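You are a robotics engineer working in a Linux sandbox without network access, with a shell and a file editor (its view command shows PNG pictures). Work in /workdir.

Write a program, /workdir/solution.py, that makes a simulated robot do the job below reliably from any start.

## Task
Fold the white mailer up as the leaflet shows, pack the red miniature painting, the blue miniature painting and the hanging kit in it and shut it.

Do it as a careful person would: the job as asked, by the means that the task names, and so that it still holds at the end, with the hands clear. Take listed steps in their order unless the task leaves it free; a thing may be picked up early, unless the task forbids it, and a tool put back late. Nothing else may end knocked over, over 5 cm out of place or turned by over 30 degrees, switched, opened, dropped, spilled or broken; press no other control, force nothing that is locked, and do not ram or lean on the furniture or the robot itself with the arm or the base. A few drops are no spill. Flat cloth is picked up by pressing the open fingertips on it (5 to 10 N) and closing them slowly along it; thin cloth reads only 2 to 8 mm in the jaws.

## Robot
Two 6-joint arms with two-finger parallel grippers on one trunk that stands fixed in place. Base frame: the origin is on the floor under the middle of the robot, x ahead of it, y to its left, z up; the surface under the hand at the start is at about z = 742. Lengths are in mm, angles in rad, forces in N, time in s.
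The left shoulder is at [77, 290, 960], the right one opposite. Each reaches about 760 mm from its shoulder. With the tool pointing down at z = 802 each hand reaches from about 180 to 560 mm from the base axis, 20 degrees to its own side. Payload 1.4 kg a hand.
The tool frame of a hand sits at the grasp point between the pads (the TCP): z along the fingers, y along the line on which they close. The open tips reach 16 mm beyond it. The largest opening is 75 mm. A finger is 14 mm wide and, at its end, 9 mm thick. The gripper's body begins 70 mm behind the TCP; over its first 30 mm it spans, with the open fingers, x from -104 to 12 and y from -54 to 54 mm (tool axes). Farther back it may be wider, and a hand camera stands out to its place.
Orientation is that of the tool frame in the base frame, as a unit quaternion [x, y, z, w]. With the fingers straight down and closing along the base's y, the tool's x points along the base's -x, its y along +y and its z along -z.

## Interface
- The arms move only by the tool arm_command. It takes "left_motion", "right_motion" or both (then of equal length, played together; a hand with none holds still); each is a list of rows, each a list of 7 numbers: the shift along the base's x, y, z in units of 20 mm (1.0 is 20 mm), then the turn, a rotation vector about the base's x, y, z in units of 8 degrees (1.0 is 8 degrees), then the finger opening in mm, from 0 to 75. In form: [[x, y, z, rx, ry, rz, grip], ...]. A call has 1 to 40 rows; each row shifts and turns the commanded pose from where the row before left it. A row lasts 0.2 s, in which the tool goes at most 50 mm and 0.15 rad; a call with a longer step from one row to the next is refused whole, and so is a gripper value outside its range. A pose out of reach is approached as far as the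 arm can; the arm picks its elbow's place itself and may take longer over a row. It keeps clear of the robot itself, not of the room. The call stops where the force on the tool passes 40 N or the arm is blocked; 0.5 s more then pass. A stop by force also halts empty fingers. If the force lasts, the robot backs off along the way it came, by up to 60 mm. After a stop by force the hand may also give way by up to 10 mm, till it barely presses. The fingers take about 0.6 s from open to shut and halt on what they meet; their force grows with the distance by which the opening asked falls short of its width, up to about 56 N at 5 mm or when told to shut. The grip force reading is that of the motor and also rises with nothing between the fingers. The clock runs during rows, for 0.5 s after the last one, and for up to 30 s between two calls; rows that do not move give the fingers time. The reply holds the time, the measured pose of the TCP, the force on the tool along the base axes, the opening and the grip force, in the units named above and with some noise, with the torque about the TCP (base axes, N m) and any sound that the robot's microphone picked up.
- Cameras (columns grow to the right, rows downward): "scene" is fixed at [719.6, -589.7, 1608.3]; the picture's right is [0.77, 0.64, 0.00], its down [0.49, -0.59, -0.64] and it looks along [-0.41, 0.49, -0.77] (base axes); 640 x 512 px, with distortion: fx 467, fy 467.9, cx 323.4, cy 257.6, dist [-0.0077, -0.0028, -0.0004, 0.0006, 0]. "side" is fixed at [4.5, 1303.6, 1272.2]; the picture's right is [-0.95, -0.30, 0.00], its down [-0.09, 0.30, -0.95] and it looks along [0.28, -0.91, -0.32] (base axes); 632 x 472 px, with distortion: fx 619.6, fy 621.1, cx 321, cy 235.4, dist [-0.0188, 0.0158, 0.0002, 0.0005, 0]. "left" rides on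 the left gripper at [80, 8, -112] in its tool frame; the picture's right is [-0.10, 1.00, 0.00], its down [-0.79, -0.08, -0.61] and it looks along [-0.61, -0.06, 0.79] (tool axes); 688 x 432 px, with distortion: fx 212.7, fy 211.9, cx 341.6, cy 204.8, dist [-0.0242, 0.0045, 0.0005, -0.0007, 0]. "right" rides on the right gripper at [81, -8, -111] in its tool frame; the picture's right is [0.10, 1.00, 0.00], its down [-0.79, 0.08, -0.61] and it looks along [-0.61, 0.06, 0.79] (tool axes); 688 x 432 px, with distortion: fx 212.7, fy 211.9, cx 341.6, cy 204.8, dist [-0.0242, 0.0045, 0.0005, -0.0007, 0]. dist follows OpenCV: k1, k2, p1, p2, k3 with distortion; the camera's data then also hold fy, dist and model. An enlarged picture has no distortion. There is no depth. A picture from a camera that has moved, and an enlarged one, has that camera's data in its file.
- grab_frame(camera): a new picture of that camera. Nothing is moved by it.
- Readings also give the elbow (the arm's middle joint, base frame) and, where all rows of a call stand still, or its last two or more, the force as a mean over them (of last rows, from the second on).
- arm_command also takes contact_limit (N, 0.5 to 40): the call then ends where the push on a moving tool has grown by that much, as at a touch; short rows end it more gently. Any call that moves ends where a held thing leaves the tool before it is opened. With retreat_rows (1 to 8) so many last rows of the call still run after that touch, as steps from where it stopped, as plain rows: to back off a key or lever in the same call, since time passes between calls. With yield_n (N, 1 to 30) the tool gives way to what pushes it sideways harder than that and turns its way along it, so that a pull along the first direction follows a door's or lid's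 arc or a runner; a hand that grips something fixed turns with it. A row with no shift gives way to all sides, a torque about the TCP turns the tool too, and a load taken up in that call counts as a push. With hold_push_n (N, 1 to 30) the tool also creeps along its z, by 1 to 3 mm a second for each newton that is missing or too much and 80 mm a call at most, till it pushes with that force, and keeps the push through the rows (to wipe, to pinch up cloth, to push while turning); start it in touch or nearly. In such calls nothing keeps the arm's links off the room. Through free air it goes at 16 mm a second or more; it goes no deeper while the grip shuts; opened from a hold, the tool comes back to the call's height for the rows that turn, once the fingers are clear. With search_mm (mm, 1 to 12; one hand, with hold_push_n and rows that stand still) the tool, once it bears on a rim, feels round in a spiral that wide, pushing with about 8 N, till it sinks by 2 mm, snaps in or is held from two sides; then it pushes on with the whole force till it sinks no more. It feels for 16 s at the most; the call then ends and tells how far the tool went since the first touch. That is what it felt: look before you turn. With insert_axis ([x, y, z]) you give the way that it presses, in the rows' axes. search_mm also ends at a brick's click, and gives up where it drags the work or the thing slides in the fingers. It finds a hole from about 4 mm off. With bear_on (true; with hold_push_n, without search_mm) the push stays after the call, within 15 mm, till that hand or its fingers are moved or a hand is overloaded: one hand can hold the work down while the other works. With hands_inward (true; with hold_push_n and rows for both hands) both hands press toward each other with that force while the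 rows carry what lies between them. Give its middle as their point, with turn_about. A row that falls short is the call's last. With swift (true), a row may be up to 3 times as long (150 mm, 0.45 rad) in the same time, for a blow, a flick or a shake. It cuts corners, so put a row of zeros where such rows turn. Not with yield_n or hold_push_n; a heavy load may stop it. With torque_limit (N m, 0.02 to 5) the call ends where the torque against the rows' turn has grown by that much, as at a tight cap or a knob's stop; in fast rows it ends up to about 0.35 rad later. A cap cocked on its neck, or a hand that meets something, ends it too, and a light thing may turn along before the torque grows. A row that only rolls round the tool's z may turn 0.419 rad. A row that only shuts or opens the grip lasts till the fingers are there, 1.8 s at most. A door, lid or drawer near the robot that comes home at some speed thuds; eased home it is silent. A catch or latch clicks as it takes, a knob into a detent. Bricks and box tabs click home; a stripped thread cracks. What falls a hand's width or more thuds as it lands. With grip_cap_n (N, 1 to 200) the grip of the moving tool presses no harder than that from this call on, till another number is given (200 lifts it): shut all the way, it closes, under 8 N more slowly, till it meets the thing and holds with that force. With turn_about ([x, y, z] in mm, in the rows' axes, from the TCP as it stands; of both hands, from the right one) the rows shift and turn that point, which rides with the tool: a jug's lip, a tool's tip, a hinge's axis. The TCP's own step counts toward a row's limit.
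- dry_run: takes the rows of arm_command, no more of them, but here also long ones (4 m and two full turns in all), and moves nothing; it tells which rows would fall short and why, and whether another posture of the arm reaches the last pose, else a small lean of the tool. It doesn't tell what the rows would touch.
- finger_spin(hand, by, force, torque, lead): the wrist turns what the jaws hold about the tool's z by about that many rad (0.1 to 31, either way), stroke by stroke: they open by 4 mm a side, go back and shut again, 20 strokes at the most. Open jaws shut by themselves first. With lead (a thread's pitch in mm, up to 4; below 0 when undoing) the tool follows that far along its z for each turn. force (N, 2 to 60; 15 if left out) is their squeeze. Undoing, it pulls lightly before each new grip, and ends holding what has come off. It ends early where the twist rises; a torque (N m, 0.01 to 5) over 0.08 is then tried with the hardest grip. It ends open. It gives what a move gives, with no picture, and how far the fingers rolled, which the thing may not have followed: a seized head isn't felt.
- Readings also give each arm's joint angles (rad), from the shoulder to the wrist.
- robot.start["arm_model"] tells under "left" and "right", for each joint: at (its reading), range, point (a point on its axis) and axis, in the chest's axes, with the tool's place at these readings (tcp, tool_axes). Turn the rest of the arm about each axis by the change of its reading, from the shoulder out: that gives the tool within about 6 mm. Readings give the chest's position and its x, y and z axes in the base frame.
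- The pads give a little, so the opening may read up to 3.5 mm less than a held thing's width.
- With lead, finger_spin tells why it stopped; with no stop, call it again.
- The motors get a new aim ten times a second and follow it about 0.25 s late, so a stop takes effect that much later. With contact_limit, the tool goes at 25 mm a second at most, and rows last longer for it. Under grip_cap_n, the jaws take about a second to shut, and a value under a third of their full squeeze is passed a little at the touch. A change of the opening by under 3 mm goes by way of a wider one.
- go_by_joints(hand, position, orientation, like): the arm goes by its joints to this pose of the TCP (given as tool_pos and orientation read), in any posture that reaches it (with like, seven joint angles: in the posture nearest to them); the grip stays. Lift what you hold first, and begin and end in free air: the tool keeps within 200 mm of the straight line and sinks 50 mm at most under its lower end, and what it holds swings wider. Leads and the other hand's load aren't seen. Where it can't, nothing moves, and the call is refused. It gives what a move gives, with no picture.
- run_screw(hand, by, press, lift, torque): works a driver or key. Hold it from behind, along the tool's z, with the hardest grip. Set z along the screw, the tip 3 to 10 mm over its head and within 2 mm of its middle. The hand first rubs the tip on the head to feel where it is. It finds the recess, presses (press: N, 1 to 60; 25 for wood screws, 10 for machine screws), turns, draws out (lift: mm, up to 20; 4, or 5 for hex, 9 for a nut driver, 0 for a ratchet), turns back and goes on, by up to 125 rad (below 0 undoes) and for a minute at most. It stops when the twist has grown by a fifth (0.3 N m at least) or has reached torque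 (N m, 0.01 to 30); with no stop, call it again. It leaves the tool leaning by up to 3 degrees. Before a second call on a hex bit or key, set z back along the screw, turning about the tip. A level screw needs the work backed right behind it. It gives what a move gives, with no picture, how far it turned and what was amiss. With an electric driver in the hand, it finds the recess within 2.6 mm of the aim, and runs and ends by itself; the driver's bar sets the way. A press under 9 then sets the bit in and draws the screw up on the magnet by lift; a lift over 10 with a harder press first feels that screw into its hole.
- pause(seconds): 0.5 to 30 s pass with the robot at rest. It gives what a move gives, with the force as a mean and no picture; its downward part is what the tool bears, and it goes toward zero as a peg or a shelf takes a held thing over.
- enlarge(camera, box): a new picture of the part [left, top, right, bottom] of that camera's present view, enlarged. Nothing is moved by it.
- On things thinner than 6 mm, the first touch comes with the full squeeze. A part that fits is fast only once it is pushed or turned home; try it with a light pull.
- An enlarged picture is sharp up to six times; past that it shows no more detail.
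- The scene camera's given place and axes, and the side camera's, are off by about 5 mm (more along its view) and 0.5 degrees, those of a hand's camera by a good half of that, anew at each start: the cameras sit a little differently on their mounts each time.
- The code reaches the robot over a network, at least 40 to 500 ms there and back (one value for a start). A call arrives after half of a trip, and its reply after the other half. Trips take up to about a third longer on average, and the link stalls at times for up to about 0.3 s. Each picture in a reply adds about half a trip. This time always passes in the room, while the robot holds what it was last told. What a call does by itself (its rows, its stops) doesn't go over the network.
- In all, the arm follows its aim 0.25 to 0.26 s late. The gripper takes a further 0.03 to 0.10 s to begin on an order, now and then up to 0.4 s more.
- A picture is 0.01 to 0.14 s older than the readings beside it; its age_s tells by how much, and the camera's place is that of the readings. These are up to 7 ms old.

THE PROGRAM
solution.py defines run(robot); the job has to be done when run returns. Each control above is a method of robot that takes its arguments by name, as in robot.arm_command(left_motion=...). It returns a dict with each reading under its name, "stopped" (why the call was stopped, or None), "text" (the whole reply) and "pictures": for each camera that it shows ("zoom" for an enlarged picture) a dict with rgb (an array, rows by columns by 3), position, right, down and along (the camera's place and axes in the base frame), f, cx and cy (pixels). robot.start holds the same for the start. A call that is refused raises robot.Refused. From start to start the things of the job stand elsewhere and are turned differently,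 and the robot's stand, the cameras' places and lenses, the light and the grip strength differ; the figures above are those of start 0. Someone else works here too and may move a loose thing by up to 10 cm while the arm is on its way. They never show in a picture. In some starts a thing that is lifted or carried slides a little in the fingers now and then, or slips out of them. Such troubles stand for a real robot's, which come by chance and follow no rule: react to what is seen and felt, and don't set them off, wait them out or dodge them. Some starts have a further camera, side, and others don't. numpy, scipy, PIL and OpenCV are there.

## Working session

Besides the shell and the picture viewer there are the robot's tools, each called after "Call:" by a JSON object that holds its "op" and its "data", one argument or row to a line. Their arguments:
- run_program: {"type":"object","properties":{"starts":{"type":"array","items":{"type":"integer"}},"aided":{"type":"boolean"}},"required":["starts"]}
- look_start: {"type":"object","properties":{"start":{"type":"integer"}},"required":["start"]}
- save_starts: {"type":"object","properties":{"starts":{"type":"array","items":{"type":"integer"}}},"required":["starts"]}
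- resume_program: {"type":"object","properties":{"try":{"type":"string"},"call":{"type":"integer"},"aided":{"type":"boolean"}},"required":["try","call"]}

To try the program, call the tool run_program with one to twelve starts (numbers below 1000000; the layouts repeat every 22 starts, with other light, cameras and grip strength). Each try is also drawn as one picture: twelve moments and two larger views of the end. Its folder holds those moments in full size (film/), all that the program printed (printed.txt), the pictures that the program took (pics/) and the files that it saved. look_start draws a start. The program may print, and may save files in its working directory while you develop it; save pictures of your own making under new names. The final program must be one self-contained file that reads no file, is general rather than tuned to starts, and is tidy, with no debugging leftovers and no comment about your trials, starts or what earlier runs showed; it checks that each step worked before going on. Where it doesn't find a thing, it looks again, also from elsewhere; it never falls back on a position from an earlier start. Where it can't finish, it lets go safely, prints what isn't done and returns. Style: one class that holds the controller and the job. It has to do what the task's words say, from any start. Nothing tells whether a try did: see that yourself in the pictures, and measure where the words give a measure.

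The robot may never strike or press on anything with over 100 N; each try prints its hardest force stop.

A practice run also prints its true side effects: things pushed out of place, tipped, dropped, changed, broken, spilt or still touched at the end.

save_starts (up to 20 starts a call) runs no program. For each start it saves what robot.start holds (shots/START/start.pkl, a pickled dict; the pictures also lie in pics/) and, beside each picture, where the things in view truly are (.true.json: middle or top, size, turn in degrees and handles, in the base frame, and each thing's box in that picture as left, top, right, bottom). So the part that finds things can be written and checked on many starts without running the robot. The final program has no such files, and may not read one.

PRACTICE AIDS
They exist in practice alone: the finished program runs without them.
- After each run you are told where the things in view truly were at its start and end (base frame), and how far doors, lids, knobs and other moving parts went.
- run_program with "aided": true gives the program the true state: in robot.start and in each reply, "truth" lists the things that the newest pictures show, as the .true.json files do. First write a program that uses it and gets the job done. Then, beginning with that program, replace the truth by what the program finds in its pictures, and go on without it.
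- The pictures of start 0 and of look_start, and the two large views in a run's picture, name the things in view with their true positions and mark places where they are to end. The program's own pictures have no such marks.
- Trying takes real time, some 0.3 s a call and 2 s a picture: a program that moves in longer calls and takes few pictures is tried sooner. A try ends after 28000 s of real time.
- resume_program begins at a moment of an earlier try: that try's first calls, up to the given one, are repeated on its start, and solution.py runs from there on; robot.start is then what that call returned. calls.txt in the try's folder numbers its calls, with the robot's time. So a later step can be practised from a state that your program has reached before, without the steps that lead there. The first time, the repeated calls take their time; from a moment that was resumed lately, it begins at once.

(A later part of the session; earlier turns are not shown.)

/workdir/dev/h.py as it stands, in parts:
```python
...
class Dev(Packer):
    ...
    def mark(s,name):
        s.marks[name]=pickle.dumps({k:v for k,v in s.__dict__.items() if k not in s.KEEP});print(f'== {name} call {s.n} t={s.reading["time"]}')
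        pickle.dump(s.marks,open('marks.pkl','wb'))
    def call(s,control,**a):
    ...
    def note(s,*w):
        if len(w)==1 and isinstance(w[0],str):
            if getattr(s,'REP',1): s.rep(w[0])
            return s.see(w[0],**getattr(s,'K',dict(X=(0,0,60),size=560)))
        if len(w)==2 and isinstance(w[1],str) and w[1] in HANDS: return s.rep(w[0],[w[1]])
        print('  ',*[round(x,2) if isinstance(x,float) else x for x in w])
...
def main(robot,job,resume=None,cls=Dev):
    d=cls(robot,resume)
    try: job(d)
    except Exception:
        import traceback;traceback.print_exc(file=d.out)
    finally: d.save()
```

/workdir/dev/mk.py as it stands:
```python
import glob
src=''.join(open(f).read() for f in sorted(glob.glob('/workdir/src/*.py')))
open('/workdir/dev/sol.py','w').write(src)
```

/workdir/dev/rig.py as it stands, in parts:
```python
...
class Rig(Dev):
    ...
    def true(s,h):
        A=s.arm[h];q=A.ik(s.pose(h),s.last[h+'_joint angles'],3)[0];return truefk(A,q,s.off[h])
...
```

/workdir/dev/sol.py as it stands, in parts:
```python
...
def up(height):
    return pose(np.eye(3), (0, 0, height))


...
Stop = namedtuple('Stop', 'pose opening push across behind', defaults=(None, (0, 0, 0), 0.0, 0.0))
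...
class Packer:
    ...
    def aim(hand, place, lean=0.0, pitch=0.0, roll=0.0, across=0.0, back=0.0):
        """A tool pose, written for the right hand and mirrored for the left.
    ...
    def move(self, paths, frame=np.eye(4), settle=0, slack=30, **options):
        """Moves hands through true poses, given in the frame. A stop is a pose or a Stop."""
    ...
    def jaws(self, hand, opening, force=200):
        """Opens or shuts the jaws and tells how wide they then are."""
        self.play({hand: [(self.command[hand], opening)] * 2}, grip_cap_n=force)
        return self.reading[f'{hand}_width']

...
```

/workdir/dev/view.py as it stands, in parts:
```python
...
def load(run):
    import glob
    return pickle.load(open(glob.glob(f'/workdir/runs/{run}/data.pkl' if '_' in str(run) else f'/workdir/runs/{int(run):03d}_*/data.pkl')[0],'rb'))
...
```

View /tmp/v.png

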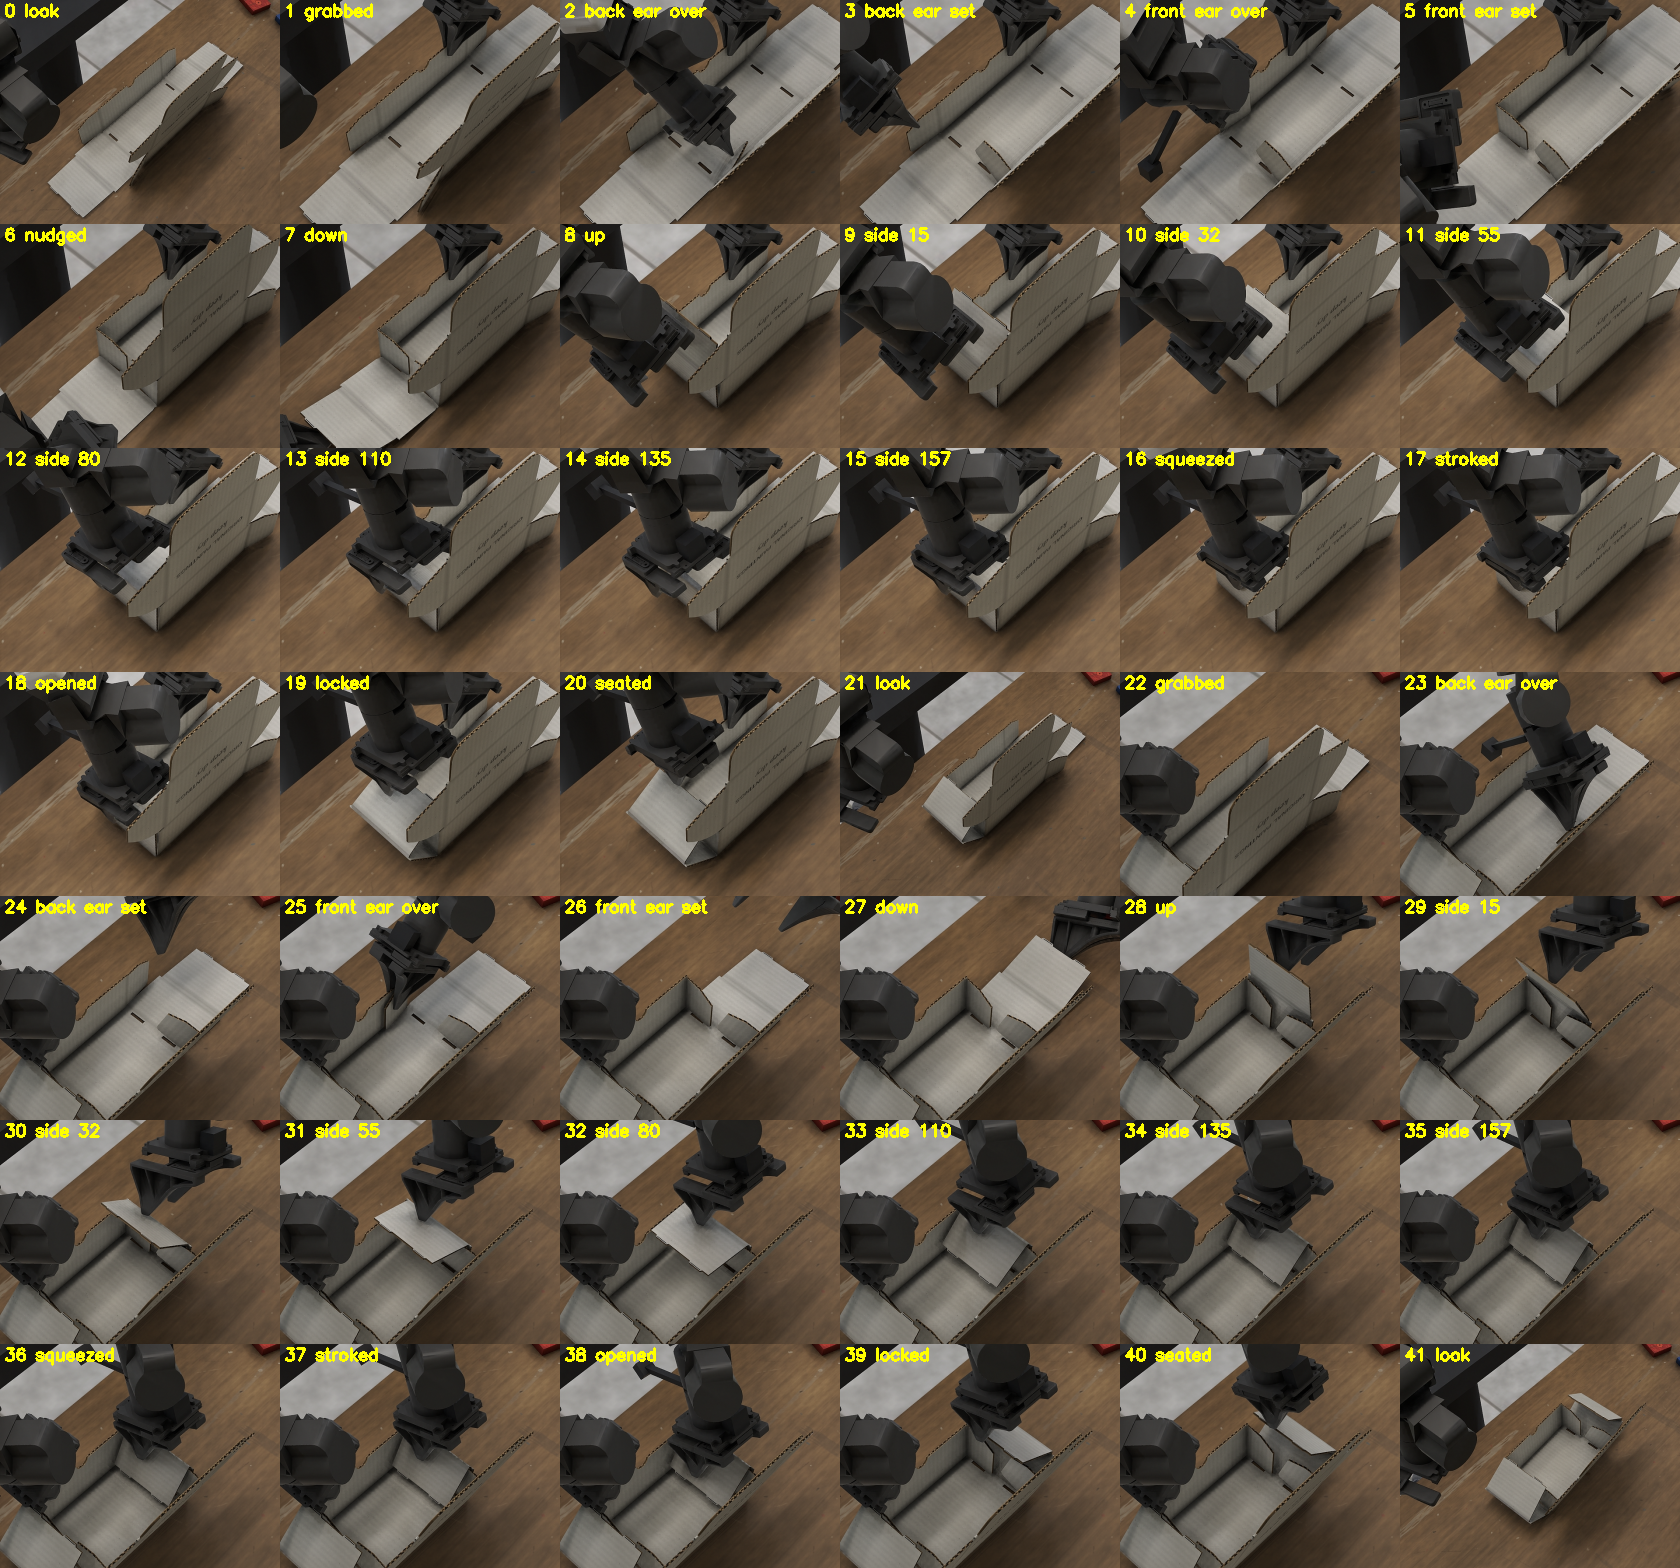

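```bash
cd /workdir; R=067 Q= ./w r all 6 280 | tail -50;  R=068 ./w r all 6 280 | tail -40; R=069 ./w r all 6 280 | tail -40; python3 - <<E
import json
t=json.load(open('shots/16/pics/000_scene.true.json'))
for x in (t if isinstance(t,list) else t['things']):
    print(x)
E
```

```text
/workdir/runs/067_start16
resumed nudged 241 [np.float64(0.0), np.float64(0.2)]
[502] down r:[218.8 -7.8 12.1] l55 p22 F[ 0.9 1.2 -0.3] w0.0
 #0 down ro=12 rt=6 rfe=96 ri=6 lfe=-7 F=82 B=87 lt=1 lbe=-14 | dM [ 0. -2. -0.] 
[506] up r:[124.6 -8.9 95.9] l24 p22 F[ 0.5 -1.1 -0.4] w54.9
 #1 up ro=89 rt=6 rfe=96 ri=5 rbe=96 lfe=-7 F=82 lt=1 rw=1 lbe=-14 | dM [ 0. -2. -0.] 
[508] side (90, 15, 24, 22, 55, 7, -3) r:[110.4 -10.4 92.6] l24 p21 F[2. 4.1 2.6] w54.8
 #2 side (90, 15, 24, 22, 55, 7, -3) ro=90 rt=16 rfe=96 ri=12 rbe=96 lfe=-7 F=82 lt=1 rw=1 lbe=-14 | dM [ 0. -2. -0.] 
[510] side (90, 32, 24, 20, 55, 12, -4) r:[ 98.4 -14.4 84.3] l22 p21 F[ 1.9 -0.9 3.4] w55.0
 #3 side (90, 32, 24, 20, 55, 12, -4) ro=90 rt=43 rfe=96 ri=13 rbe=96 lfe=-7 F=85 lt=1 rw=1 L=1 | dM [ 0. -2. -0.] tilt2
[512] side (90, 55, 26, 12, 55, 9) r:[ 95.7 -11.8 82.6] l13 p21 F[ 3.4 -1.9 2.3] w55.2
 #4 side (90, 55, 26, 12, 55, 9) ro=90 rt=55 rfe=96 ri=13 rbe=96 lfe=-7 F=83 lt=1 rw=1 L=1 | dM [ 0. -2. -0.] 
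[513] side (90, 80, 28, 4, 55, 8, 2) r:[ 92.1 -11.6 75.5] l4 p21 F[ 5. -4.6 3.5] w55.2
 #5 side (90, 80, 28, 4, 55, 8, 2) ro=90 rt=80 rfe=96 ri=10 rbe=96 lfe=-7 F=82 B=87 rw=1 L=1 | dM [ 0. -2. -0.] 
[515] side (90, 105, 30, 0, 55, 9, 3) r:[ 92. -14.4 62.2] l-2 p21 F[ 2.9 -4.2 3.8] w54.9
 #6 side (90, 105, 30, 0, 55, 9, 3) ro=90 rt=84 rfe=95 ri=41 rbe=96 lfe=-7 F=82 B=87 rw=1 L=1 | dM [ 0. -2. -0.] 
[518] side (90, 120, 32, 0, 55, 12, 3) r:[107.5 -26.6 44.2] l-5 p18 F[-2.2 0.7 2.3] w55.1
 #7 side (90, 120, 32, 0, 55, 12, 3) ro=89 rt=84 rfe=89 ri=80 rbe=90 lfe=-7 F=83 B=87 lt=1 rw=1 | dM [ 0. -2. -0.] 
[519] side (90, 138, 34, 0, 50, 8, 3) r:[106.2 -25.6 41.1] l-4 p19 F[-2.8 -0.9 2.3] w50.5
 #8 side (90, 138, 34, 0, 50, 8, 3) ro=89 rt=84 rfe=89 ri=84 rbe=89 lfe=-7 F=83 B=87 lt=1 rw=1 | dM [ 0.1 -3. -1. ] 
[521] side (90, 157, 36, 0, 38, 7, 3) r:[102.6 -24.6 36.7] l-2 p19 F[-6.7 0.1 3.9] w38.9
 #9 side (90, 157, 36, 0, 38, 7, 3) ro=89 rt=83 rfe=89 ri=85 rbe=89 lfe=-7 F=83 B=87 lt=1 rw=1 | dM [ 2.1 -3. -1. ] 
== rolled call 265 t=521.1
[525] down r:[ 91.1 -12.2 34.3] l-0 p21 F[-0.2 -1.6 3.1] w17.7
 #10 down ro=90 rt=77 rfe=92 ri=92 rbe=90 lfe=-7 F=82 B=87 lt=1 rw=1 | dM [ 4.1 -2.9 -1. ] 
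[527] squeeze 10 r:[ 90.6 -11.8 34.5] l-0 p21 F[ 0.7 -1. 3. ] w16.1
 #11 squeeze 10 ro=90 rt=75 rfe=92 ri=96 rbe=91 lfe=-7 F=82 B=87 lt=1 rw=1 | dM [ 3.1 -2.9 -1. ] 
8.8
[530] squeeze 20 r:[ 90.9 -12. 34.2] l-0 p21 F[ 2.9 -1.2 6.2] w13.8
 #12 squeeze 20 ro=90 rt=71 rfe=92 ri=102 rbe=92 lfe=-7 F=82 B=87 lt=1 rw=1 | dM [ 3.1 -2.9 -1. ] 
17.9
[532] squeeze 40 r:[ 93.1 -11.6 34.6] l-1 p21 F[ 1.1 -0.2 3.3] w8.3
 #13 squeeze 40 ro=90 rt=69 rfe=90 ri=111 rbe=90 lfe=-7 F=82 B=87 lt=1 rw=1 | dM [ 3.1 -2.9 -1. ] 
38.2
[534] open 50 r:[90.3 -8.8 33.9] l-0 p22 F[ 1.5 -1.6 2.2] w49.7
 #14 open 50 ro=88 rt=65 rfe=89 ri=87 rbe=89 lfe=-7 F=82 B=86 lt=1 rw=1 | dM [ 3.1 -2.9 -1. ] 
[536] done r:[ 90.6 -9. 110. ] l-0 p22 F[ 2.2 -4.5 -1.6] w49.7
 #15 done ro=52 rt=48 rfe=87 ri=63 rbe=89 lfe=-7 F=82 lt=1 rw=1 L=1 | dM [ 3.1 -2.9 -1. ] 
== rs call 277 t=535.9
/workdir/runs/068_start16
resumed rolled 265 [np.float64(0.2), np.float64(0.6)]
[527] down r:[87.7 30.5 27.5] l1 p48 F[-0.2 -0.3 2.3] w22.1
 #0 down ro=89 rt=79 rfe=89 ri=88 rbe=90 lfe=-7 F=82 B=87 rw=1 L=1 | dM [ 1.1 -3. -0. ] 
[529] 30 r:[92.1 30.8 27.6] l-0 p49 F[ 1.8 -2.5 3.4] w8.7
 #1 30 ro=90 rt=69 rfe=90 ri=111 rbe=90 lfe=-7 F=82 B=87 rw=1 L=1 | dM [ 1.1 -3. -0. ] 
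32.8
[531] 10 r:[92. 30.8 27.6] l-0 p49 F[ 1.2 -2.5 4. ] w8.7
 #2 10 ro=90 rt=69 rfe=90 ri=111 rbe=90 lfe=-7 F=82 B=87 rw=1 L=1 | dM [ 1.1 -3. -0. ] 
33.2
[535] push 8 r:[91.9 30.1 25.5] l0 p49 F[ 2.1 -5.5 20.7] w8.7
 #3 push 8 ro=90 rt=69 rfe=90 ri=111 rbe=90 lfe=-7 F=82 B=87 rw=1 L=1 | dM [ 1.1 -3. -0. ] 
[539] push 16 r:[92.6 28.6 23.1] l-0 p48 F[ 4.2 -6.3 25.3] w8.7
 #4 push 16 ro=90 rt=69 rfe=90 ri=111 rbe=90 lfe=-7 F=82 B=87 rw=1 L=1 | dM [ 1. -2. -0.] 
[542] push 24 r:[94.2 25.6 17.8] l-0 p48 F[ 2.9 -7. 29.3] w8.7
 #5 push 24 ro=90 rt=70 rfe=90 ri=110 rbe=90 lfe=-7 F=82 B=87 rw=1 L=1 | dM [ 1. -2. -0.] 
[545] push 30 r:[95.3 23.2 15.5] l-0 p47 F[ 3.7 -7. 34.8] w8.7
 #6 push 30 ro=90 rt=71 rfe=90 ri=109 rbe=90 lfe=-7 F=82 B=87 rw=1 L=1 | dM [ 1. -2. -0.] 
[547] 9 r:[95.2 17.1 4.5] l-0 p45 F[ 0.5 -0.6 30.6] w10.0
 #7 9 ro=90 rt=69 rfe=91 ri=110 rbe=91 lfe=-7 F=82 B=86 lt=1 rw=1 | dM [ 1. -2. -0.] 
17.6
 !! 282 stopped in row 5 (right hand): the held thing left the tool; the commanded pose is now the measured one []
[550] off r:[90.8 31.5 20.4] l0 p48 F[ 1.3 -0.9 -1.4] w9.5
 #8 off ro=90 rt=74 rfe=90 ri=106 rbe=90 lfe=-7 F=82 B=86 lt=1 rw=1 | dM [ 0. 0. -0.] 
[552] open 50 r:[90.3 29.7 19.1] l1 p47 F[0.6 0.1 1.2] w49.3
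 #9 open 50 ro=90 rt=74 rfe=90 ri=106 rbe=90 lfe=-7 F=82 B=86 lt=1 rw=1 | dM [ 0. 0. -0.] 
[555] done r:[ 96.6 -15. 97. ] l-0 p44 F[ 0.5 1.1 -2.4] w49.3
 #10 done ro=90 rt=74 rfe=90 ri=106 rbe=90 lfe=-7 F=82 lt=1 rw=1 L=1 | dM [ 0. 0. -0.] 
/workdir/runs/069_start16
resumed rolled 265 [np.float64(0.4), np.float64(74.5)]
[564] over r:[90. -6.2 83.6] l-0 p10 F[0.2 0. 0.9] w0.1
 #0 over ro=90 rt=79 rfe=90 ri=100 rbe=90 lfe=-7 F=82 B=83 L=-3 | dM [ 2.1 -4. -1. ] 
[566] push 3 r:[89.7 -8.7 77. ] l-0 p9 F[ 3.8 -5. 4.2] w0.1
 #1 push 3 ro=90 rt=79 rfe=90 ri=100 rbe=90 lfe=-7 F=82 B=83 L=-4 | dM [ 2.1 -4. -1. ] 
[568] push 10 r:[91.4 -8. 76.3] l-0 p10 F[-2.9 1.3 9.3] w0.1
 #2 push 10 ro=90 rt=79 rfe=90 ri=100 rbe=90 lfe=-7 F=82 B=83 L=-3 | dM [ 2.1 -4. -1. ] 
[570] push 18 r:[90.5 -8.9 75.1] l-0 p9 F[-0.2 0.3 18. ] w0.1
 #3 push 18 ro=90 rt=79 rfe=90 ri=100 rbe=90 lfe=-7 F=83 B=83 L=-3 | dM [ 2.1 -4. -1. ] 
[572] push 26 r:[ 92.2 -10.5 73.2] l-0 p9 F[-0.8 0.2 24.9] w0.1
 #4 push 26 ro=90 rt=80 rfe=90 ri=99 rbe=90 lfe=-7 F=83 B=83 L=-3 | dM [ 2.1 -4. -1. ] 
[574] push 33 r:[ 92.9 -12.5 68.8] l-1 p8 F[ 0. -0.5 27.2] w0.1
 #5 push 33 ro=90 rt=81 rfe=90 ri=98 rbe=90 lfe=-7 F=83 B=83 L=-4 | dM [ 2.1 -4. -1. ] 
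[585] 10 s r:[ 92.8 -12.5 68.7] l-1 p8 F[-0.5 -0.6 29.2] w0.1
 #6 10 s ro=90 rt=83 rfe=90 ri=97 rbe=90 lfe=-7 F=83 B=83 L=-4 | dM [ 2.1 -4. -1. ] 
[589] off r:[ 89.9 -5.2 111.2] l0 p10 F[ 0.1 -2.5 -1.3] w0.1
 #7 off ro=90 rt=83 rfe=90 ri=97 rbe=90 lfe=-7 F=83 lt=1 L=-2 | dM [ 2.1 -4. -1. ] 
[610] 20 s r:[ 89.7 -5.1 111.7] l0 p10 F[ 0.3 -0.1 -0.6] w0.1
 #8 20 s ro=90 rt=83 rfe=90 ri=97 rbe=90 lfe=-6 F=83 lt=1 L=-2 | dM [ 2.1 -4. -1. ] 
== rs call 286 t=610.1
{'name': 'white mailer', 'centre': [402.0, -49.0, 743.0], 'size': [186.0, 113.0, 3.0], 'yaw': -135.0, 'tilt': 0, 'foot_top_z': [742.0, 745.0], 'box': [282, 277, 369, 326]}
{'name': 'red miniature painting', 'centre': [449.0, 318.0, 750.0], 'size': [75.0, 52.0, 16.0], 'yaw': -33.0, 'tilt': 0, 'foot_top_z': [742.0, 758.0], 'box': [422, 201, 454, 231]}
{'name': 'white mailer inside', 'top': [405.0, -52.0, 745.0], 'size': [142.0, 86.0], 'yaw': -135.0}
{'name': 'blue miniature painting', 'centre': [315.0, 251.0, 750.0], 'size': [75.0, 52.0, 16.0], 'yaw': 2.0, 'tilt': 0, 'foot_top_z': [742.0, 758.0], 'box': [361, 190, 398, 219]}
{'name': 'hanging kit', 'centre': [384.0, -348.0, 750.0], 'size': [70.0, 44.0, 16.0], 'yaw': 81.0, 'tilt': 0, 'foot_top_z': [742.0, 758.0], 'box': [191, 371, 235, 412]}
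{'name': 'white mailer right outer wall', 'centre': [310.0, -140.0, 743.0], 'moves': 'turns', 'axis': [-0.7, 0.71, 0.0], 'pivot': [336.0, -114.0, 743.0], 'now': -0.0, 'shut_open': [90.0, 0.0], 'box': [247, 280, 283, 327]}
{'name': 'white mailer right wall top', 'centre': [281.0, -168.0, 743.0], 'moves': 'turns', 'axis': [-0.7, 0.71, 0.0], 'pivot': [284.0, -165.0, 743.0], 'now': 0.0, 'shut_open': [90.0, 0.0], 'box': [244, 282, 250, 325]}
{'name': 'white mailer right front ear', 'centre': [256.0, -64.0, 743.0], 'handles': [[245.0, -80.0, 743.0]], 'moves': 'turns', 'axis': [-0.7, 0.71, 0.0], 'pivot': [272.0, -45.0, 743.0], 'now': -0.0, 'shut_open': [90.0, 0.0], 'box': [261, 255, 284, 280]}
{'name': 'white mailer right inner wall', 'centre': [253.0, -195.0, 743.0], 'handles': [[233.0, -215.0, 743.0]], 'moves': 'turns', 'axis': [-0.7, 0.71, 0.0], 'pivot': [279.0, -170.0, 743.0], 'now': 0.0, 'shut_open': [90.0, 0.0], 'box': [210, 282, 247, 326]}
{'name': 'white mailer right back ear', 'centre': [384.0, -195.0, 743.0], 'handles': [[368.0, -206.0, 743.0]], 'moves': 'turns', 'axis': [-0.7, 0.71, 0.0], 'pivot': [404.0, -179.0, 743.0], 'now': 0.0, 'shut_open': [90.0, 0.0], 'box': [257, 326, 283, 356]}
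{'name': 'white mailer left front ear', 'centre': [420.0, 97.0, 743.0], 'handles': [[437.0, 108.0, 743.0]], 'moves': 'turns', 'axis': [0.7, -0.71, 0.0], 'pivot': [401.0, 81.0, 743.0], 'now': -0.0, 'shut_open': [90.0, 0.0], 'box': [361, 253, 386, 277]}
{'name': 'white mailer front wall', 'centre': [337.0, 17.0, 743.0], 'moves': 'turns', 'axis': [0.71, 0.7, 0.0], 'pivot': [363.0, -8.0, 743.0], 'now': 0.0, 'shut_open': [90.0, 0.0], 'box': [283, 252, 363, 280]}
{'name': 'white mailer back wall', 'centre': [468.0, -115.0, 743.0], 'moves': 'turns', 'axis': [-0.71, -0.7, 0.0], 'pivot': [442.0, -89.0, 743.0], 'now': -0.0, 'shut_open': [90.0, 0.0], 'box': [282, 321, 371, 357]}
{'name': 'white mailer left wall top', 'centre': [523.0, 70.0, 743.0], 'moves': 'turns', 'axis': [0.7, -0.71, 0.0], 'pivot': [521.0, 68.0, 743.0], 'now': 0.0, 'shut_open': [90.0, 0.0], 'box': [397, 277, 406, 320]}
{'name': 'white mailer right lid wing', 'centre': [453.0, -256.0, 743.0], 'handles': [[440.0, -284.0, 743.0]], 'moves': 'turns', 'axis': [-0.7, 0.71, 0.0], 'pivot': [472.0, -237.0, 743.0], 'now': 0.0, 'shut_open': [90.0, 0.0], 'box': [253, 357, 287, 406]}
{'name': 'white mailer left outer wall', 'centre': [495.0, 42.0, 743.0], 'moves': 'turns', 'axis': [0.7, -0.71, 0.0], 'pivot': [469.0, 17.0, 743.0], 'now': -0.0, 'shut_open': [90.0, 0.0], 'box': [365, 276, 403, 323]}
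```

```bash
cd /workdir; cat > solution.py <<'E'
import sys; sys.path.insert(0,'/workdir/dev')
from h import *
def run(robot): main(robot,job,('070_start16','right rolled'))
def job(d):
    d.K=dict(X=(60,0,60),size=300);d.cams=['scene'];hand='right'
    def at(z,y=-12): return d.aim(hand,(90.5,y,z),0,23)
    def st(t): d.note(t);print('  ff',d.reading[hand+'_finger_force'])
    d.move({hand:[(at(38),38),(at(15),34)]},d.box,step=6)
    st('low')
    d.jaws(hand,0,20);st('sq20')
    d.jaws(hand,30);d.jaws(hand,0);st('sq')
    d.jaws(hand,20);d.jaws(hand,0);st('sq2')
    d.mark('squeezed')
    w=d.reading[hand+'_width']
    d.jaws(hand,w+2);st('ease')
    d.move({hand:[at(15),Stop(at(8),None,(0,0,-10))]},d.box,step=4);st('stroke')
    d.move({hand:[(at(15),40)]*3},d.box,step=8);st('open')
    d.note('felt',d.jaws(hand,0,6))
    d.move({hand:[(at(15),40)]*3+[at(100)]},d.box,grip_cap_n=200);st('out')
    d.mark('locked')
E
cd dev; python3 mk.py; python3 dry.py
```

```text
  ff 0.5
  ff 0.5
  ff 0.5
  ff 0.5
  ff 0.5
  ff 0.5
  ff 0.5
  ff 0.5
dry ok, seconds 21
```

Call:
{"op": "resume_program", "data": {
  "try": "070_start16",
  "call": 236,
  "aided": true
}}

```text
start 16: the program ran to its end; ended at 514 s after 19 calls; force stops 0; side effects: art mailer front is still touched; picture: runs/071_start16/film.png
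truly, at the start (base frame, mm): white mailer middle [402.0, -49.0, 743.0], turned -135.0 degrees; red miniature painting middle [449.0, 318.0, 750.0], turned -33.0 degrees; white mailer inside top [405.0, -52.0, 745.0], turned -135.0 degrees; blue miniature painting middle [315.0, 251.0, 750.0], turned 2.0 degrees; hanging kit middle [384.0, -348.0, 750.0], turned 81.0 degrees; white mailer right outer wall middle [310.0, -140.0, 743.0], turned to -0.0 degrees (shut 90.0, open 0.0); white mailer right wall top middle [281.0, -168.0, 743.0], turned to 0.0 degrees (shut 90.0, open 0.0); white mailer right front ear middle [256.0, -64.0, 743.0], turned to -0.0 degrees (shut 90.0, open 0.0); white mailer right inner wall middle [253.0, -195.0, 743.0], turned to 0.0 degrees (shut 90.0, open 0.0); white mailer right back ear middle [384.0, -195.0, 743.0], turned to 0.0 degrees (shut 90.0, open 0.0); white mailer left front ear middle [420.0, 97.0, 743.0], turned to -0.0 degrees (shut 90.0, open 0.0); white mailer front wall middle [337.0, 17.0, 743.0], turned to 0.0 degrees (shut 90.0, open 0.0); white mailer back wall middle [468.0, -115.0, 743.0], turned to -0.0 degrees (shut 90.0, open 0.0); white mailer left wall top middle [523.0, 70.0, 743.0], turned to 0.0 degrees (shut 90.0, open 0.0); white mailer right lid wing middle [453.0, -256.0, 743.0], turned to 0.0 degrees (shut 90.0, open 0.0); white mailer left outer wall middle [495.0, 42.0, 743.0], turned to -0.0 degrees (shut 90.0, open 0.0)
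truly, at the end (base frame, mm): white mailer middle [408.0, -24.0, 744.0], turned -91.0 degrees; red miniature painting middle [360.0, 397.0, 750.0], turned -20.0 degrees; white mailer inside top [412.0, -24.0, 745.0], turned -91.0 degrees; blue miniature painting middle [478.0, 397.0, 750.0], turned -20.0 degrees; hanging kit middle [351.0, -540.0, 750.0], turned 19.0 degrees; white mailer right wall top middle [406.0, -114.0, 818.0], turned to 69.3 degrees (shut 90.0, open 0.0); white mailer left front ear middle [352.0, 93.0, 779.0], turned to -5.8 degrees (shut 90.0, open 0.0); white mailer front wall middle [352.0, -22.0, 780.0], turned to 90.4 degrees (shut 90.0, open 0.0); white mailer right inner wall middle [406.0, -110.0, 783.0], turned to 109.7 degrees (shut 90.0, open 0.0); white mailer right front ear middle [375.0, -113.0, 778.0], turned to 89.5 degrees (shut 90.0, open 0.0); white mailer right outer wall middle [406.0, -117.0, 780.0], turned to 89.9 degrees (shut 90.0, open 0.0); white mailer right lid wing middle [469.0, -134.0, 871.0], turned to 1.4 degrees (shut 90.0, open 0.0); white mailer right back ear middle [440.0, -115.0, 780.0], turned to 89.5 degrees (shut 90.0, open 0.0); white mailer left outer wall middle [411.0, 106.0, 744.0], turned to 0.3 degrees (shut 90.0, open 0.0); white mailer lid middle [473.0, -25.0, 871.0], turned to 0.8 degrees (shut 90.0, open 0.0); white mailer back wall middle [467.0, -25.0, 780.0], turned to 86.1 degrees (shut 90.0, open 0.0)
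truly, parts that move: white mailer right outer wall turns from 90 (shut) to 0 (open) degrees: -0 at the start, -0 to 90.5 on the way, 89.9 at the end; white mailer right wall top turns from 90 (shut) to 0 (open) degrees: 0 at the start, 0 to 98.8 on the way, 69.3 at the end; white mailer right front ear turns from 90 (shut) to 0 (open) degrees: -0 at the start, -5.9 to 172 on the way, 89.5 at the end; white mailer right inner wall turns from 90 (shut) to 0 (open) degrees: 0 at the start, -0.1 to 111.2 on the way, 109.7 at the end; white mailer right back ear turns from 90 (shut) to 0 (open) degrees: 0 at the start, -14 to 166.3 on the way, 89.5 at the end; white mailer left front ear turns from 90 (shut) to 0 (open) degrees: -0 at the start, -5.9 to -0 on the way, -5.8 at the end; white mailer front wall turns from 90 (shut) to 0 (open) degrees: 0 at the start, 0 to 91.4 on the way, 90.4 at the end; white mailer back wall turns from 90 (shut) to 0 (open) degrees: -0 at the start, -0 to 92.4 on the way, 86.1 at the end
```

```bash
cd /workdir; ./w r all 4 300
```

```text
/workdir/runs/071_start16
resumed right rolled 236 [np.float64(1.1), np.float64(1.8)]
 #0 low ro=89 rt=98 rfe=90 ri=61 rbe=89 lfe=-6 F=90 B=87 rw=1 lbe=-14 | dM [-1. 1. -0.] 
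 ff 0.8
 #1 sq20 ro=89 rt=94 rfe=90 ri=70 rbe=89 lfe=-6 F=90 B=87 rw=1 lbe=-14 | dM [-1. 1. -0.] 
 ff 17.2
 #2 sq ro=90 rt=69 rfe=90 ri=111 rbe=90 lfe=-6 F=90 B=86 rw=1 lbe=-14 | dM [-2. 1. -0.] 
 ff 50.1
 #3 sq2 ro=90 rt=69 rfe=90 ri=111 rbe=90 lfe=-6 F=90 B=86 rw=1 lbe=-14 | dM [-2. 1. -0.] 
 ff 49.8
== squeezed call 246 t=497.7
 #4 ease ro=90 rt=69 rfe=90 ri=110 rbe=90 lfe=-6 F=90 B=86 rw=1 lbe=-14 | dM [-1. 1. -0.] 
 ff 1.7
 #5 stroke ro=90 rt=69 rfe=90 ri=110 rbe=90 lfe=-6 F=90 B=86 lt=1 lbe=-14 | dM [-1. 1. -0.] 
 ff 2.7
 #6 open ro=90 rt=69 rfe=90 ri=109 rbe=90 lfe=-6 F=90 B=86 rw=1 lbe=-14 | dM [-1. 1. -0.] 
 ff 0.1
 felt 9.3
 #7 out ro=90 rt=69 rfe=90 ri=110 rbe=90 lfe=-6 F=90 B=86 rw=1 | dM [-1. 1. -0.] 
 ff 0.0
== locked call 255 t=513.0
```

```bash
cd /workdir; cat > solution.py <<'E'
import sys; sys.path.insert(0,'/workdir/dev')
from h import *
def run(robot): main(robot,job,('071_start16','locked'))
def job(d):
    d.K=dict(X=(80,0,60),size=200);d.cams=['scene'];hand='right';d.REP=1
    goal=d.aim(hand,(88,-12,79),0,23)
    d.move({hand:[(up(20)@goal,0)]*4},d.box,step=10,settle=1)
    d.note('over')
    d.move({hand:goal},d.box,step=10)
    for f in (8,16,24,32):
        d.move({hand:Stop(goal,None,(0,0,-f))},d.box,step=10);d.note(f'p{f}')
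    d.call('pause',seconds=5);d.note('5s')
    d.move({hand:[goal,up(25)@goal]},d.box,step=15);d.note('off')
    d.mark('seated')
E
cd dev; python3 dry.py
```

```text
dry ok, seconds 12
```

Call:
{"op": "resume_program", "data": {
  "try": "071_start16",
  "call": 255,
  "aided": true
}}

```text
start 16: the program ran to its end; ended at 537 s after 16 calls; force stops 0; side effects: art mailer front is still touched; picture: runs/072_start16/film.png
truly, at the start (base frame, mm): white mailer middle [402.0, -49.0, 743.0], turned -135.0 degrees; red miniature painting middle [449.0, 318.0, 750.0], turned -33.0 degrees; white mailer inside top [405.0, -52.0, 745.0], turned -135.0 degrees; blue miniature painting middle [315.0, 251.0, 750.0], turned 2.0 degrees; hanging kit middle [384.0, -348.0, 750.0], turned 81.0 degrees; white mailer right outer wall middle [310.0, -140.0, 743.0], turned to -0.0 degrees (shut 90.0, open 0.0); white mailer right wall top middle [281.0, -168.0, 743.0], turned to 0.0 degrees (shut 90.0, open 0.0); white mailer right front ear middle [256.0, -64.0, 743.0], turned to -0.0 degrees (shut 90.0, open 0.0); white mailer right inner wall middle [253.0, -195.0, 743.0], turned to 0.0 degrees (shut 90.0, open 0.0); white mailer right back ear middle [384.0, -195.0, 743.0], turned to 0.0 degrees (shut 90.0, open 0.0); white mailer left front ear middle [420.0, 97.0, 743.0], turned to -0.0 degrees (shut 90.0, open 0.0); white mailer front wall middle [337.0, 17.0, 743.0], turned to 0.0 degrees (shut 90.0, open 0.0); white mailer back wall middle [468.0, -115.0, 743.0], turned to -0.0 degrees (shut 90.0, open 0.0); white mailer left wall top middle [523.0, 70.0, 743.0], turned to 0.0 degrees (shut 90.0, open 0.0); white mailer right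 lid wing middle [453.0, -256.0, 743.0], turned to 0.0 degrees (shut 90.0, open 0.0); white mailer left outer wall middle [495.0, 42.0, 743.0], turned to -0.0 degrees (shut 90.0, open 0.0)
truly, at the end (base frame, mm): white mailer middle [408.0, -24.0, 744.0], turned -91.0 degrees; red miniature painting middle [360.0, 397.0, 750.0], turned -20.0 degrees; white mailer inside top [412.0, -24.0, 745.0], turned -91.0 degrees; blue miniature painting middle [478.0, 397.0, 750.0], turned -20.0 degrees; hanging kit middle [351.0, -540.0, 750.0], turned 19.0 degrees; white mailer right wall top middle [406.0, -114.0, 818.0], turned to 69.6 degrees (shut 90.0, open 0.0); white mailer left front ear middle [352.0, 92.0, 779.0], turned to -5.8 degrees (shut 90.0, open 0.0); white mailer front wall middle [352.0, -23.0, 780.0], turned to 90.5 degrees (shut 90.0, open 0.0); white mailer right inner wall middle [406.0, -110.0, 783.0], turned to 108.8 degrees (shut 90.0, open 0.0); white mailer right front ear middle [375.0, -113.0, 778.0], turned to 89.5 degrees (shut 90.0, open 0.0); white mailer right outer wall middle [406.0, -117.0, 780.0], turned to 89.9 degrees (shut 90.0, open 0.0); white mailer right lid wing middle [469.0, -134.0, 871.0], turned to 1.4 degrees (shut 90.0, open 0.0); white mailer right back ear middle [440.0, -115.0, 780.0], turned to 89.5 degrees (shut 90.0, open 0.0); white mailer left outer wall middle [411.0, 106.0, 744.0], turned to 0.3 degrees (shut 90.0, open 0.0); white mailer lid middle [472.0, -25.0, 871.0], turned to 0.8 degrees (shut 90.0, open 0.0); white mailer back wall middle [467.0, -25.0, 780.0], turned to 86.1 degrees (shut 90.0, open 0.0)
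truly, parts that move: white mailer right outer wall turns from 90 (shut) to 0 (open) degrees: -0 at the start, -0 to 90.1 on the way, 89.9 at the end; white mailer right wall top turns from 90 (shut) to 0 (open) degrees: 0 at the start, 0 to 97.7 on the way, 69.6 at the end; white mailer right front ear turns from 90 (shut) to 0 (open) degrees: -0 at the start, -0 to 90.2 on the way, 89.5 at the end; white mailer right inner wall turns from 90 (shut) to 0 (open) degrees: 0 at the start, 0 to 111.4 on the way, 108.8 at the end; white mailer right back ear turns from 90 (shut) to 0 (open) degrees: 0 at the start, 0 to 90.2 on the way, 89.5 at the end; white mailer left front ear turns from 90 (shut) to 0 (open) degrees: -0 at the start, -5.8 to -0 on the way, -5.8 at the end; white mailer front wall turns from 90 (shut) to 0 (open) degrees: 0 at the start, 0 to 90.5 on the way, 90.5 at the end; white mailer back wall turns from 90 (shut) to 0 (open) degrees: -0 at the start, -0 to 86.9 on the way, 86.1 at the end
```

```bash
cd /workdir; ./w r all 4 400
```

```text
/workdir/runs/072_start16
resumed locked 255 [np.float64(0.1), np.float64(1.2)]
[516] over r:[ 88.6 -12.7 99.6] l-0 p23 F[ 3. -3. 0.5] w0.0
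 #0 over ro=90 rt=69 rfe=90 ri=109 rbe=90 lfe=-6 F=90 B=86 rw=1 | dM [-1. 1. -0.] 
[520] p8 r:[ 89.4 -13.6 78.7] l-0 p22 F[ 3.9 -3.5 6.3] w0.0
 #1 p8 ro=90 rt=70 rfe=90 ri=109 rbe=90 lfe=-6 F=90 B=86 rw=1 | dM [-1. 1. -0.] 
[522] p16 r:[ 88.7 -15.3 77.7] l0 p23 F[-0.7 2. 15. ] w0.0
 #2 p16 ro=90 rt=70 rfe=90 ri=109 rbe=90 lfe=-6 F=90 B=86 rw=1 | dM [-1. 1. -0.] 
[524] p24 r:[ 91.1 -18.8 74.4] l-0 p22 F[ 0.1 -1.1 21.7] w0.0
 #3 p24 ro=90 rt=70 rfe=90 ri=109 rbe=90 lfe=-6 F=90 B=86 rw=1 | dM [-1. 1. -0.] 
[526] p32 r:[ 92. -20.7 70.3] l-1 p21 F[-3. 4. 28.2] w0.0
 #4 p32 ro=90 rt=70 rfe=90 ri=109 rbe=90 lfe=-6 F=90 B=86 rw=1 | dM [-1. 1. -0.] 
[532] 5s r:[ 92.4 -20.4 70.3] l-1 p21 F[-1.5 1.2 28. ] w0.0
 #5 5s ro=90 rt=70 rfe=90 ri=108 rbe=90 lfe=-6 F=90 B=86 rw=1 | dM [-1. 1. -0.] 
[536] off r:[ 89.3 -13.4 106. ] l-0 p23 F[ 4.7 -5.1 -0.8] w0.0
 #6 off ro=90 rt=70 rfe=90 ri=109 rbe=90 lfe=-6 F=90 B=86 rw=1 | dM [-1. 1. -0.] 
== seated call 271 t=535.9
```

View /tmp/v.png

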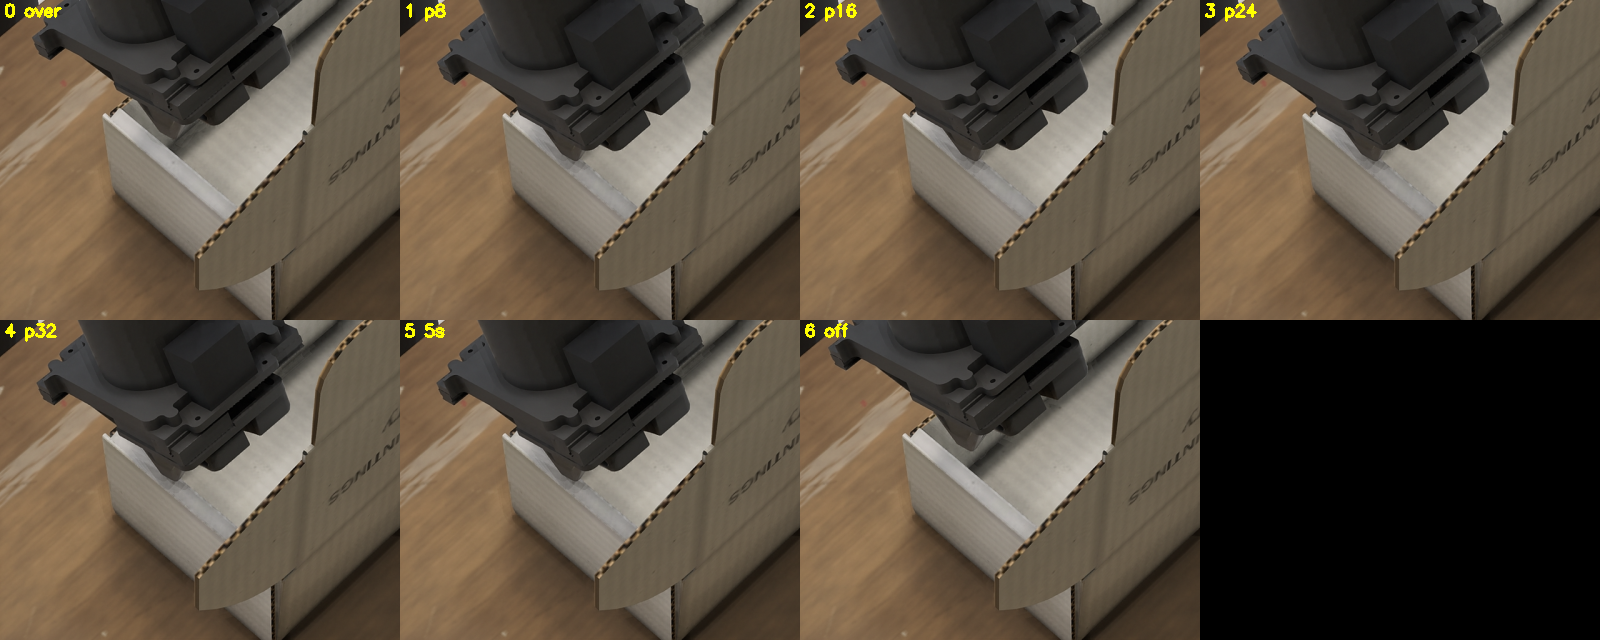

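```bash
cd /workdir; cat > solution.py <<'E'
import sys; sys.path.insert(0,'/workdir/dev')
from h import *
def run(robot): main(robot,job,('071_start16','squeezed'))
def job(d):
    d.K=dict(X=(60,0,60),size=300);d.cams=['scene'];hand='right';d.REP=1
    def at(z,y=-12): return d.aim(hand,(90.5,y,z),0,23)
    def st(t): d.note(t);print('  ff',d.reading[hand+'_finger_force'])
    d.move({hand:[(at(15),20)]*3+[at(28)]},d.box,step=6);st('up')
    d.jaws(hand,0,10);st('cap')
    for z,f in ((28,10),(26,20),(20,24),(12,24)):
        d.move({hand:[Stop(at(z),None,(0,0,-f))]},d.box,step=5);st(f'stroke{z} {f}')
    d.move({hand:[at(15)]},d.box,step=8);st('off')
    d.move({hand:[(at(15),40)]*3+[at(100)]},d.box,grip_cap_n=200);st('out')
    d.mark('locked')
E
cd dev; python3 dry.py | tail -1
```

```text
dry ok, seconds 17
```

Call:
{"op": "resume_program", "data": {
  "try": "071_start16",
  "call": 246,
  "aided": true
}}

```text
start 16: the program ran to its end; ended at 521 s after 16 calls; force stops 0; side effects: art mailer front is still touched; picture: runs/073_start16/film.png
truly, at the start (base frame, mm): white mailer middle [402.0, -49.0, 743.0], turned -135.0 degrees; red miniature painting middle [449.0, 318.0, 750.0], turned -33.0 degrees; white mailer inside top [405.0, -52.0, 745.0], turned -135.0 degrees; blue miniature painting middle [315.0, 251.0, 750.0], turned 2.0 degrees; hanging kit middle [384.0, -348.0, 750.0], turned 81.0 degrees; white mailer right outer wall middle [310.0, -140.0, 743.0], turned to -0.0 degrees (shut 90.0, open 0.0); white mailer right wall top middle [281.0, -168.0, 743.0], turned to 0.0 degrees (shut 90.0, open 0.0); white mailer right front ear middle [256.0, -64.0, 743.0], turned to -0.0 degrees (shut 90.0, open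 0.0); white mailer right inner wall middle [253.0, -195.0, 743.0], turned to 0.0 degrees (shut 90.0, open 0.0); white mailer right back ear middle [384.0, -195.0, 743.0], turned to 0.0 degrees (shut 90.0, open 0.0); white mailer left front ear middle [420.0, 97.0, 743.0], turned to -0.0 degrees (shut 90.0, open 0.0); white mailer front wall middle [337.0, 17.0, 743.0], turned to 0.0 degrees (shut 90.0, open 0.0); white mailer back wall middle [468.0, -115.0, 743.0], turned to -0.0 degrees (shut 90.0, open 0.0); white mailer left wall top middle [523.0, 70.0, 743.0], turned to 0.0 degrees (shut 90.0, open 0.0); white mailer right lid wing middle [453.0, -256.0, 743.0], turned to 0.0 degrees (shut 90.0, open 0.0); white mailer left outer wall middle [495.0, 42.0, 743.0], turned to -0.0 degrees (shut 90.0, open 0.0)
truly, at the end (base frame, mm): white mailer middle [407.0, -25.0, 744.0], turned -92.0 degrees; red miniature painting middle [360.0, 397.0, 750.0], turned -20.0 degrees; white mailer inside top [411.0, -25.0, 745.0], turned -92.0 degrees; blue miniature painting middle [478.0, 397.0, 750.0], turned -20.0 degrees; hanging kit middle [351.0, -540.0, 750.0], turned 19.0 degrees; white mailer right wall top middle [405.0, -115.0, 818.0], turned to 80.3 degrees (shut 90.0, open 0.0); white mailer left front ear middle [352.0, 91.0, 779.0], turned to -5.8 degrees (shut 90.0, open 0.0); white mailer front wall middle [351.0, -24.0, 780.0], turned to 90.3 degrees (shut 90.0, open 0.0); white mailer right inner wall middle [405.0, -111.0, 782.0], turned to 99.0 degrees (shut 90.0, open 0.0); white mailer right outer wall middle [405.0, -119.0, 781.0], turned to 89.7 degrees (shut 90.0, open 0.0); white mailer right front ear middle [374.0, -114.0, 779.0], turned to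 89.5 degrees (shut 90.0, open 0.0); white mailer right lid wing middle [469.0, -136.0, 871.0], turned to 1.4 degrees (shut 90.0, open 0.0); white mailer right back ear middle [439.0, -116.0, 781.0], turned to 89.5 degrees (shut 90.0, open 0.0); white mailer left outer wall middle [411.0, 105.0, 744.0], turned to 0.3 degrees (shut 90.0, open 0.0); white mailer lid middle [472.0, -27.0, 871.0], turned to 0.8 degrees (shut 90.0, open 0.0); white mailer back wall middle [467.0, -27.0, 780.0], turned to 86.0 degrees (shut 90.0, open 0.0)
truly, parts that move: white mailer right outer wall turns from 90 (shut) to 0 (open) degrees: -0 at the start, -0 to 90 on the way, 89.7 at the end; white mailer right wall top turns from 90 (shut) to 0 (open) degrees: 0 at the start, 0 to 97.7 on the way, 80.3 at the end; white mailer right front ear turns from 90 (shut) to 0 (open) degrees: -0 at the start, -0 to 89.6 on the way, 89.5 at the end; white mailer right inner wall turns from 90 (shut) to 0 (open) degrees: 0 at the start, 0 to 111.4 on the way, 99 at the end; white mailer right back ear turns from 90 (shut) to 0 (open) degrees: 0 at the start, 0 to 89.8 on the way, 89.5 at the end; white mailer left front ear turns from 90 (shut) to 0 (open) degrees: -0 at the start, -5.8 to -0 on the way, -5.8 at the end; white mailer front wall turns from 90 (shut) to 0 (open) degrees: 0 at the start, 0 to 90.5 on the way, 90.3 at the end; white mailer back wall turns from 90 (shut) to 0 (open) degrees: -0 at the start, -0 to 86.9 on the way, 86 at the end
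```

```bash
cd /workdir; ./w r all 4 400
```

```text
/workdir/runs/073_start16
resumed squeezed 246 [np.float64(0.1), np.float64(0.3)]
[500] up r:[ 89.2 -12.3 28.3] l0 p23 F[-0.6 -0.1 -1.8] w20.6
 #0 up ro=89 rt=73 rfe=90 ri=99 rbe=90 lfe=-6 F=90 B=86 rw=1 lbe=-14 | dM [-1. 1. -0.] 
 ff 0.6
[502] cap r:[ 88. -11.8 29.9] l1 p23 F[ 0.4 2. -0.7] w14.3
 #1 cap ro=90 rt=72 rfe=90 ri=102 rbe=90 lfe=-6 F=90 B=86 rw=1 lbe=-14 | dM [-1. 1. -0.] 
 ff 7.5
[506] stroke28 10 r:[ 89.7 -13.5 27.3] l0 p23 F[-0.7 1.4 9.7] w11.7
 #2 stroke28 10 ro=90 rt=69 rfe=90 ri=107 rbe=90 lfe=-6 F=90 B=86 rw=1 lbe=-14 | dM [-1. 1. -0.] 
 ff 8.0
[510] stroke26 20 r:[ 92.7 -21.8 8.2] l0 p21 F[-2.1 3.4 6.4] w9.6
 #3 stroke26 20 ro=90 rt=75 rfe=90 ri=105 rbe=90 lfe=-6 F=90 B=86 lt=1 lbe=-14 | dM [-0. 0. -1.] 
 ff 9.1
 !! 255 None ['heard: click, click']
[512] stroke20 24 r:[ 92.3 -23. 5.9] l-0 p20 F[-4.4 3.8 11.4] w9.6
 #4 stroke20 24 ro=90 rt=80 rfe=90 ri=100 rbe=90 lfe=-6 F=90 B=86 lt=1 lbe=-14 | dM [-0. 0. -1.] 
 ff 9.9
[514] stroke12 24 r:[ 93.9 -25.7 1.3] l-0 p20 F[-4.3 4.8 16.5] w9.6
 #5 stroke12 24 ro=90 rt=80 rfe=90 ri=100 rbe=90 lfe=-6 F=90 B=86 lt=1 lbe=-14 | dM [-0. 0. -1.] 
 ff 9.5
[518] off r:[ 92. -18.7 7. ] l-0 p22 F[-2. 2.9 -6.4] w9.5
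 #6 off ro=90 rt=80 rfe=90 ri=100 rbe=90 lfe=-6 F=90 B=86 lt=1 lbe=-14 | dM [ 1. 1. -1.] tilt1
 ff 9.0
[520] out r:[ 89.2 -12.8 100.6] l0 p23 F[ 0.4 -0.7 -2.6] w40.4
 #7 out ro=90 rt=80 rfe=90 ri=99 rbe=90 lfe=-6 F=90 B=86 rw=1 | dM [-0. 0. -1.] 
 ff 0.0
== locked call 262 t=520.4
```

```bash
cd /workdir; cat > solution.py <<'E'
import sys; sys.path.insert(0,'/workdir/dev')
from h import *
def run(robot): main(robot,job,('073_start16','locked'))
def job(d):
    d.K=dict(X=(80,0,60),size=200);d.cams=['scene'];hand='right';d.REP=1
    goal=d.aim(hand,(87,-12,78),0,23)
    d.move({hand:[(up(20)@goal,0)]*4},d.box,step=10,settle=1)
    d.move({hand:goal},d.box,step=10)
    for f in (12,22,32):
        d.move({hand:Stop(goal,None,(0,0,-f))},d.box,step=10);d.note(f'p{f}')
    d.call('pause',seconds=5);d.note('5s')
    d.call('pause',seconds=15);d.note('20s')
    d.move({hand:[goal,up(25)@goal]},d.box,step=15);d.note('off')
    d.mark('seated')
    print(d.last['text'])
E
cd dev; python3 dry.py 2>&1| tail -1
```

```text
dry ok, seconds 12
```

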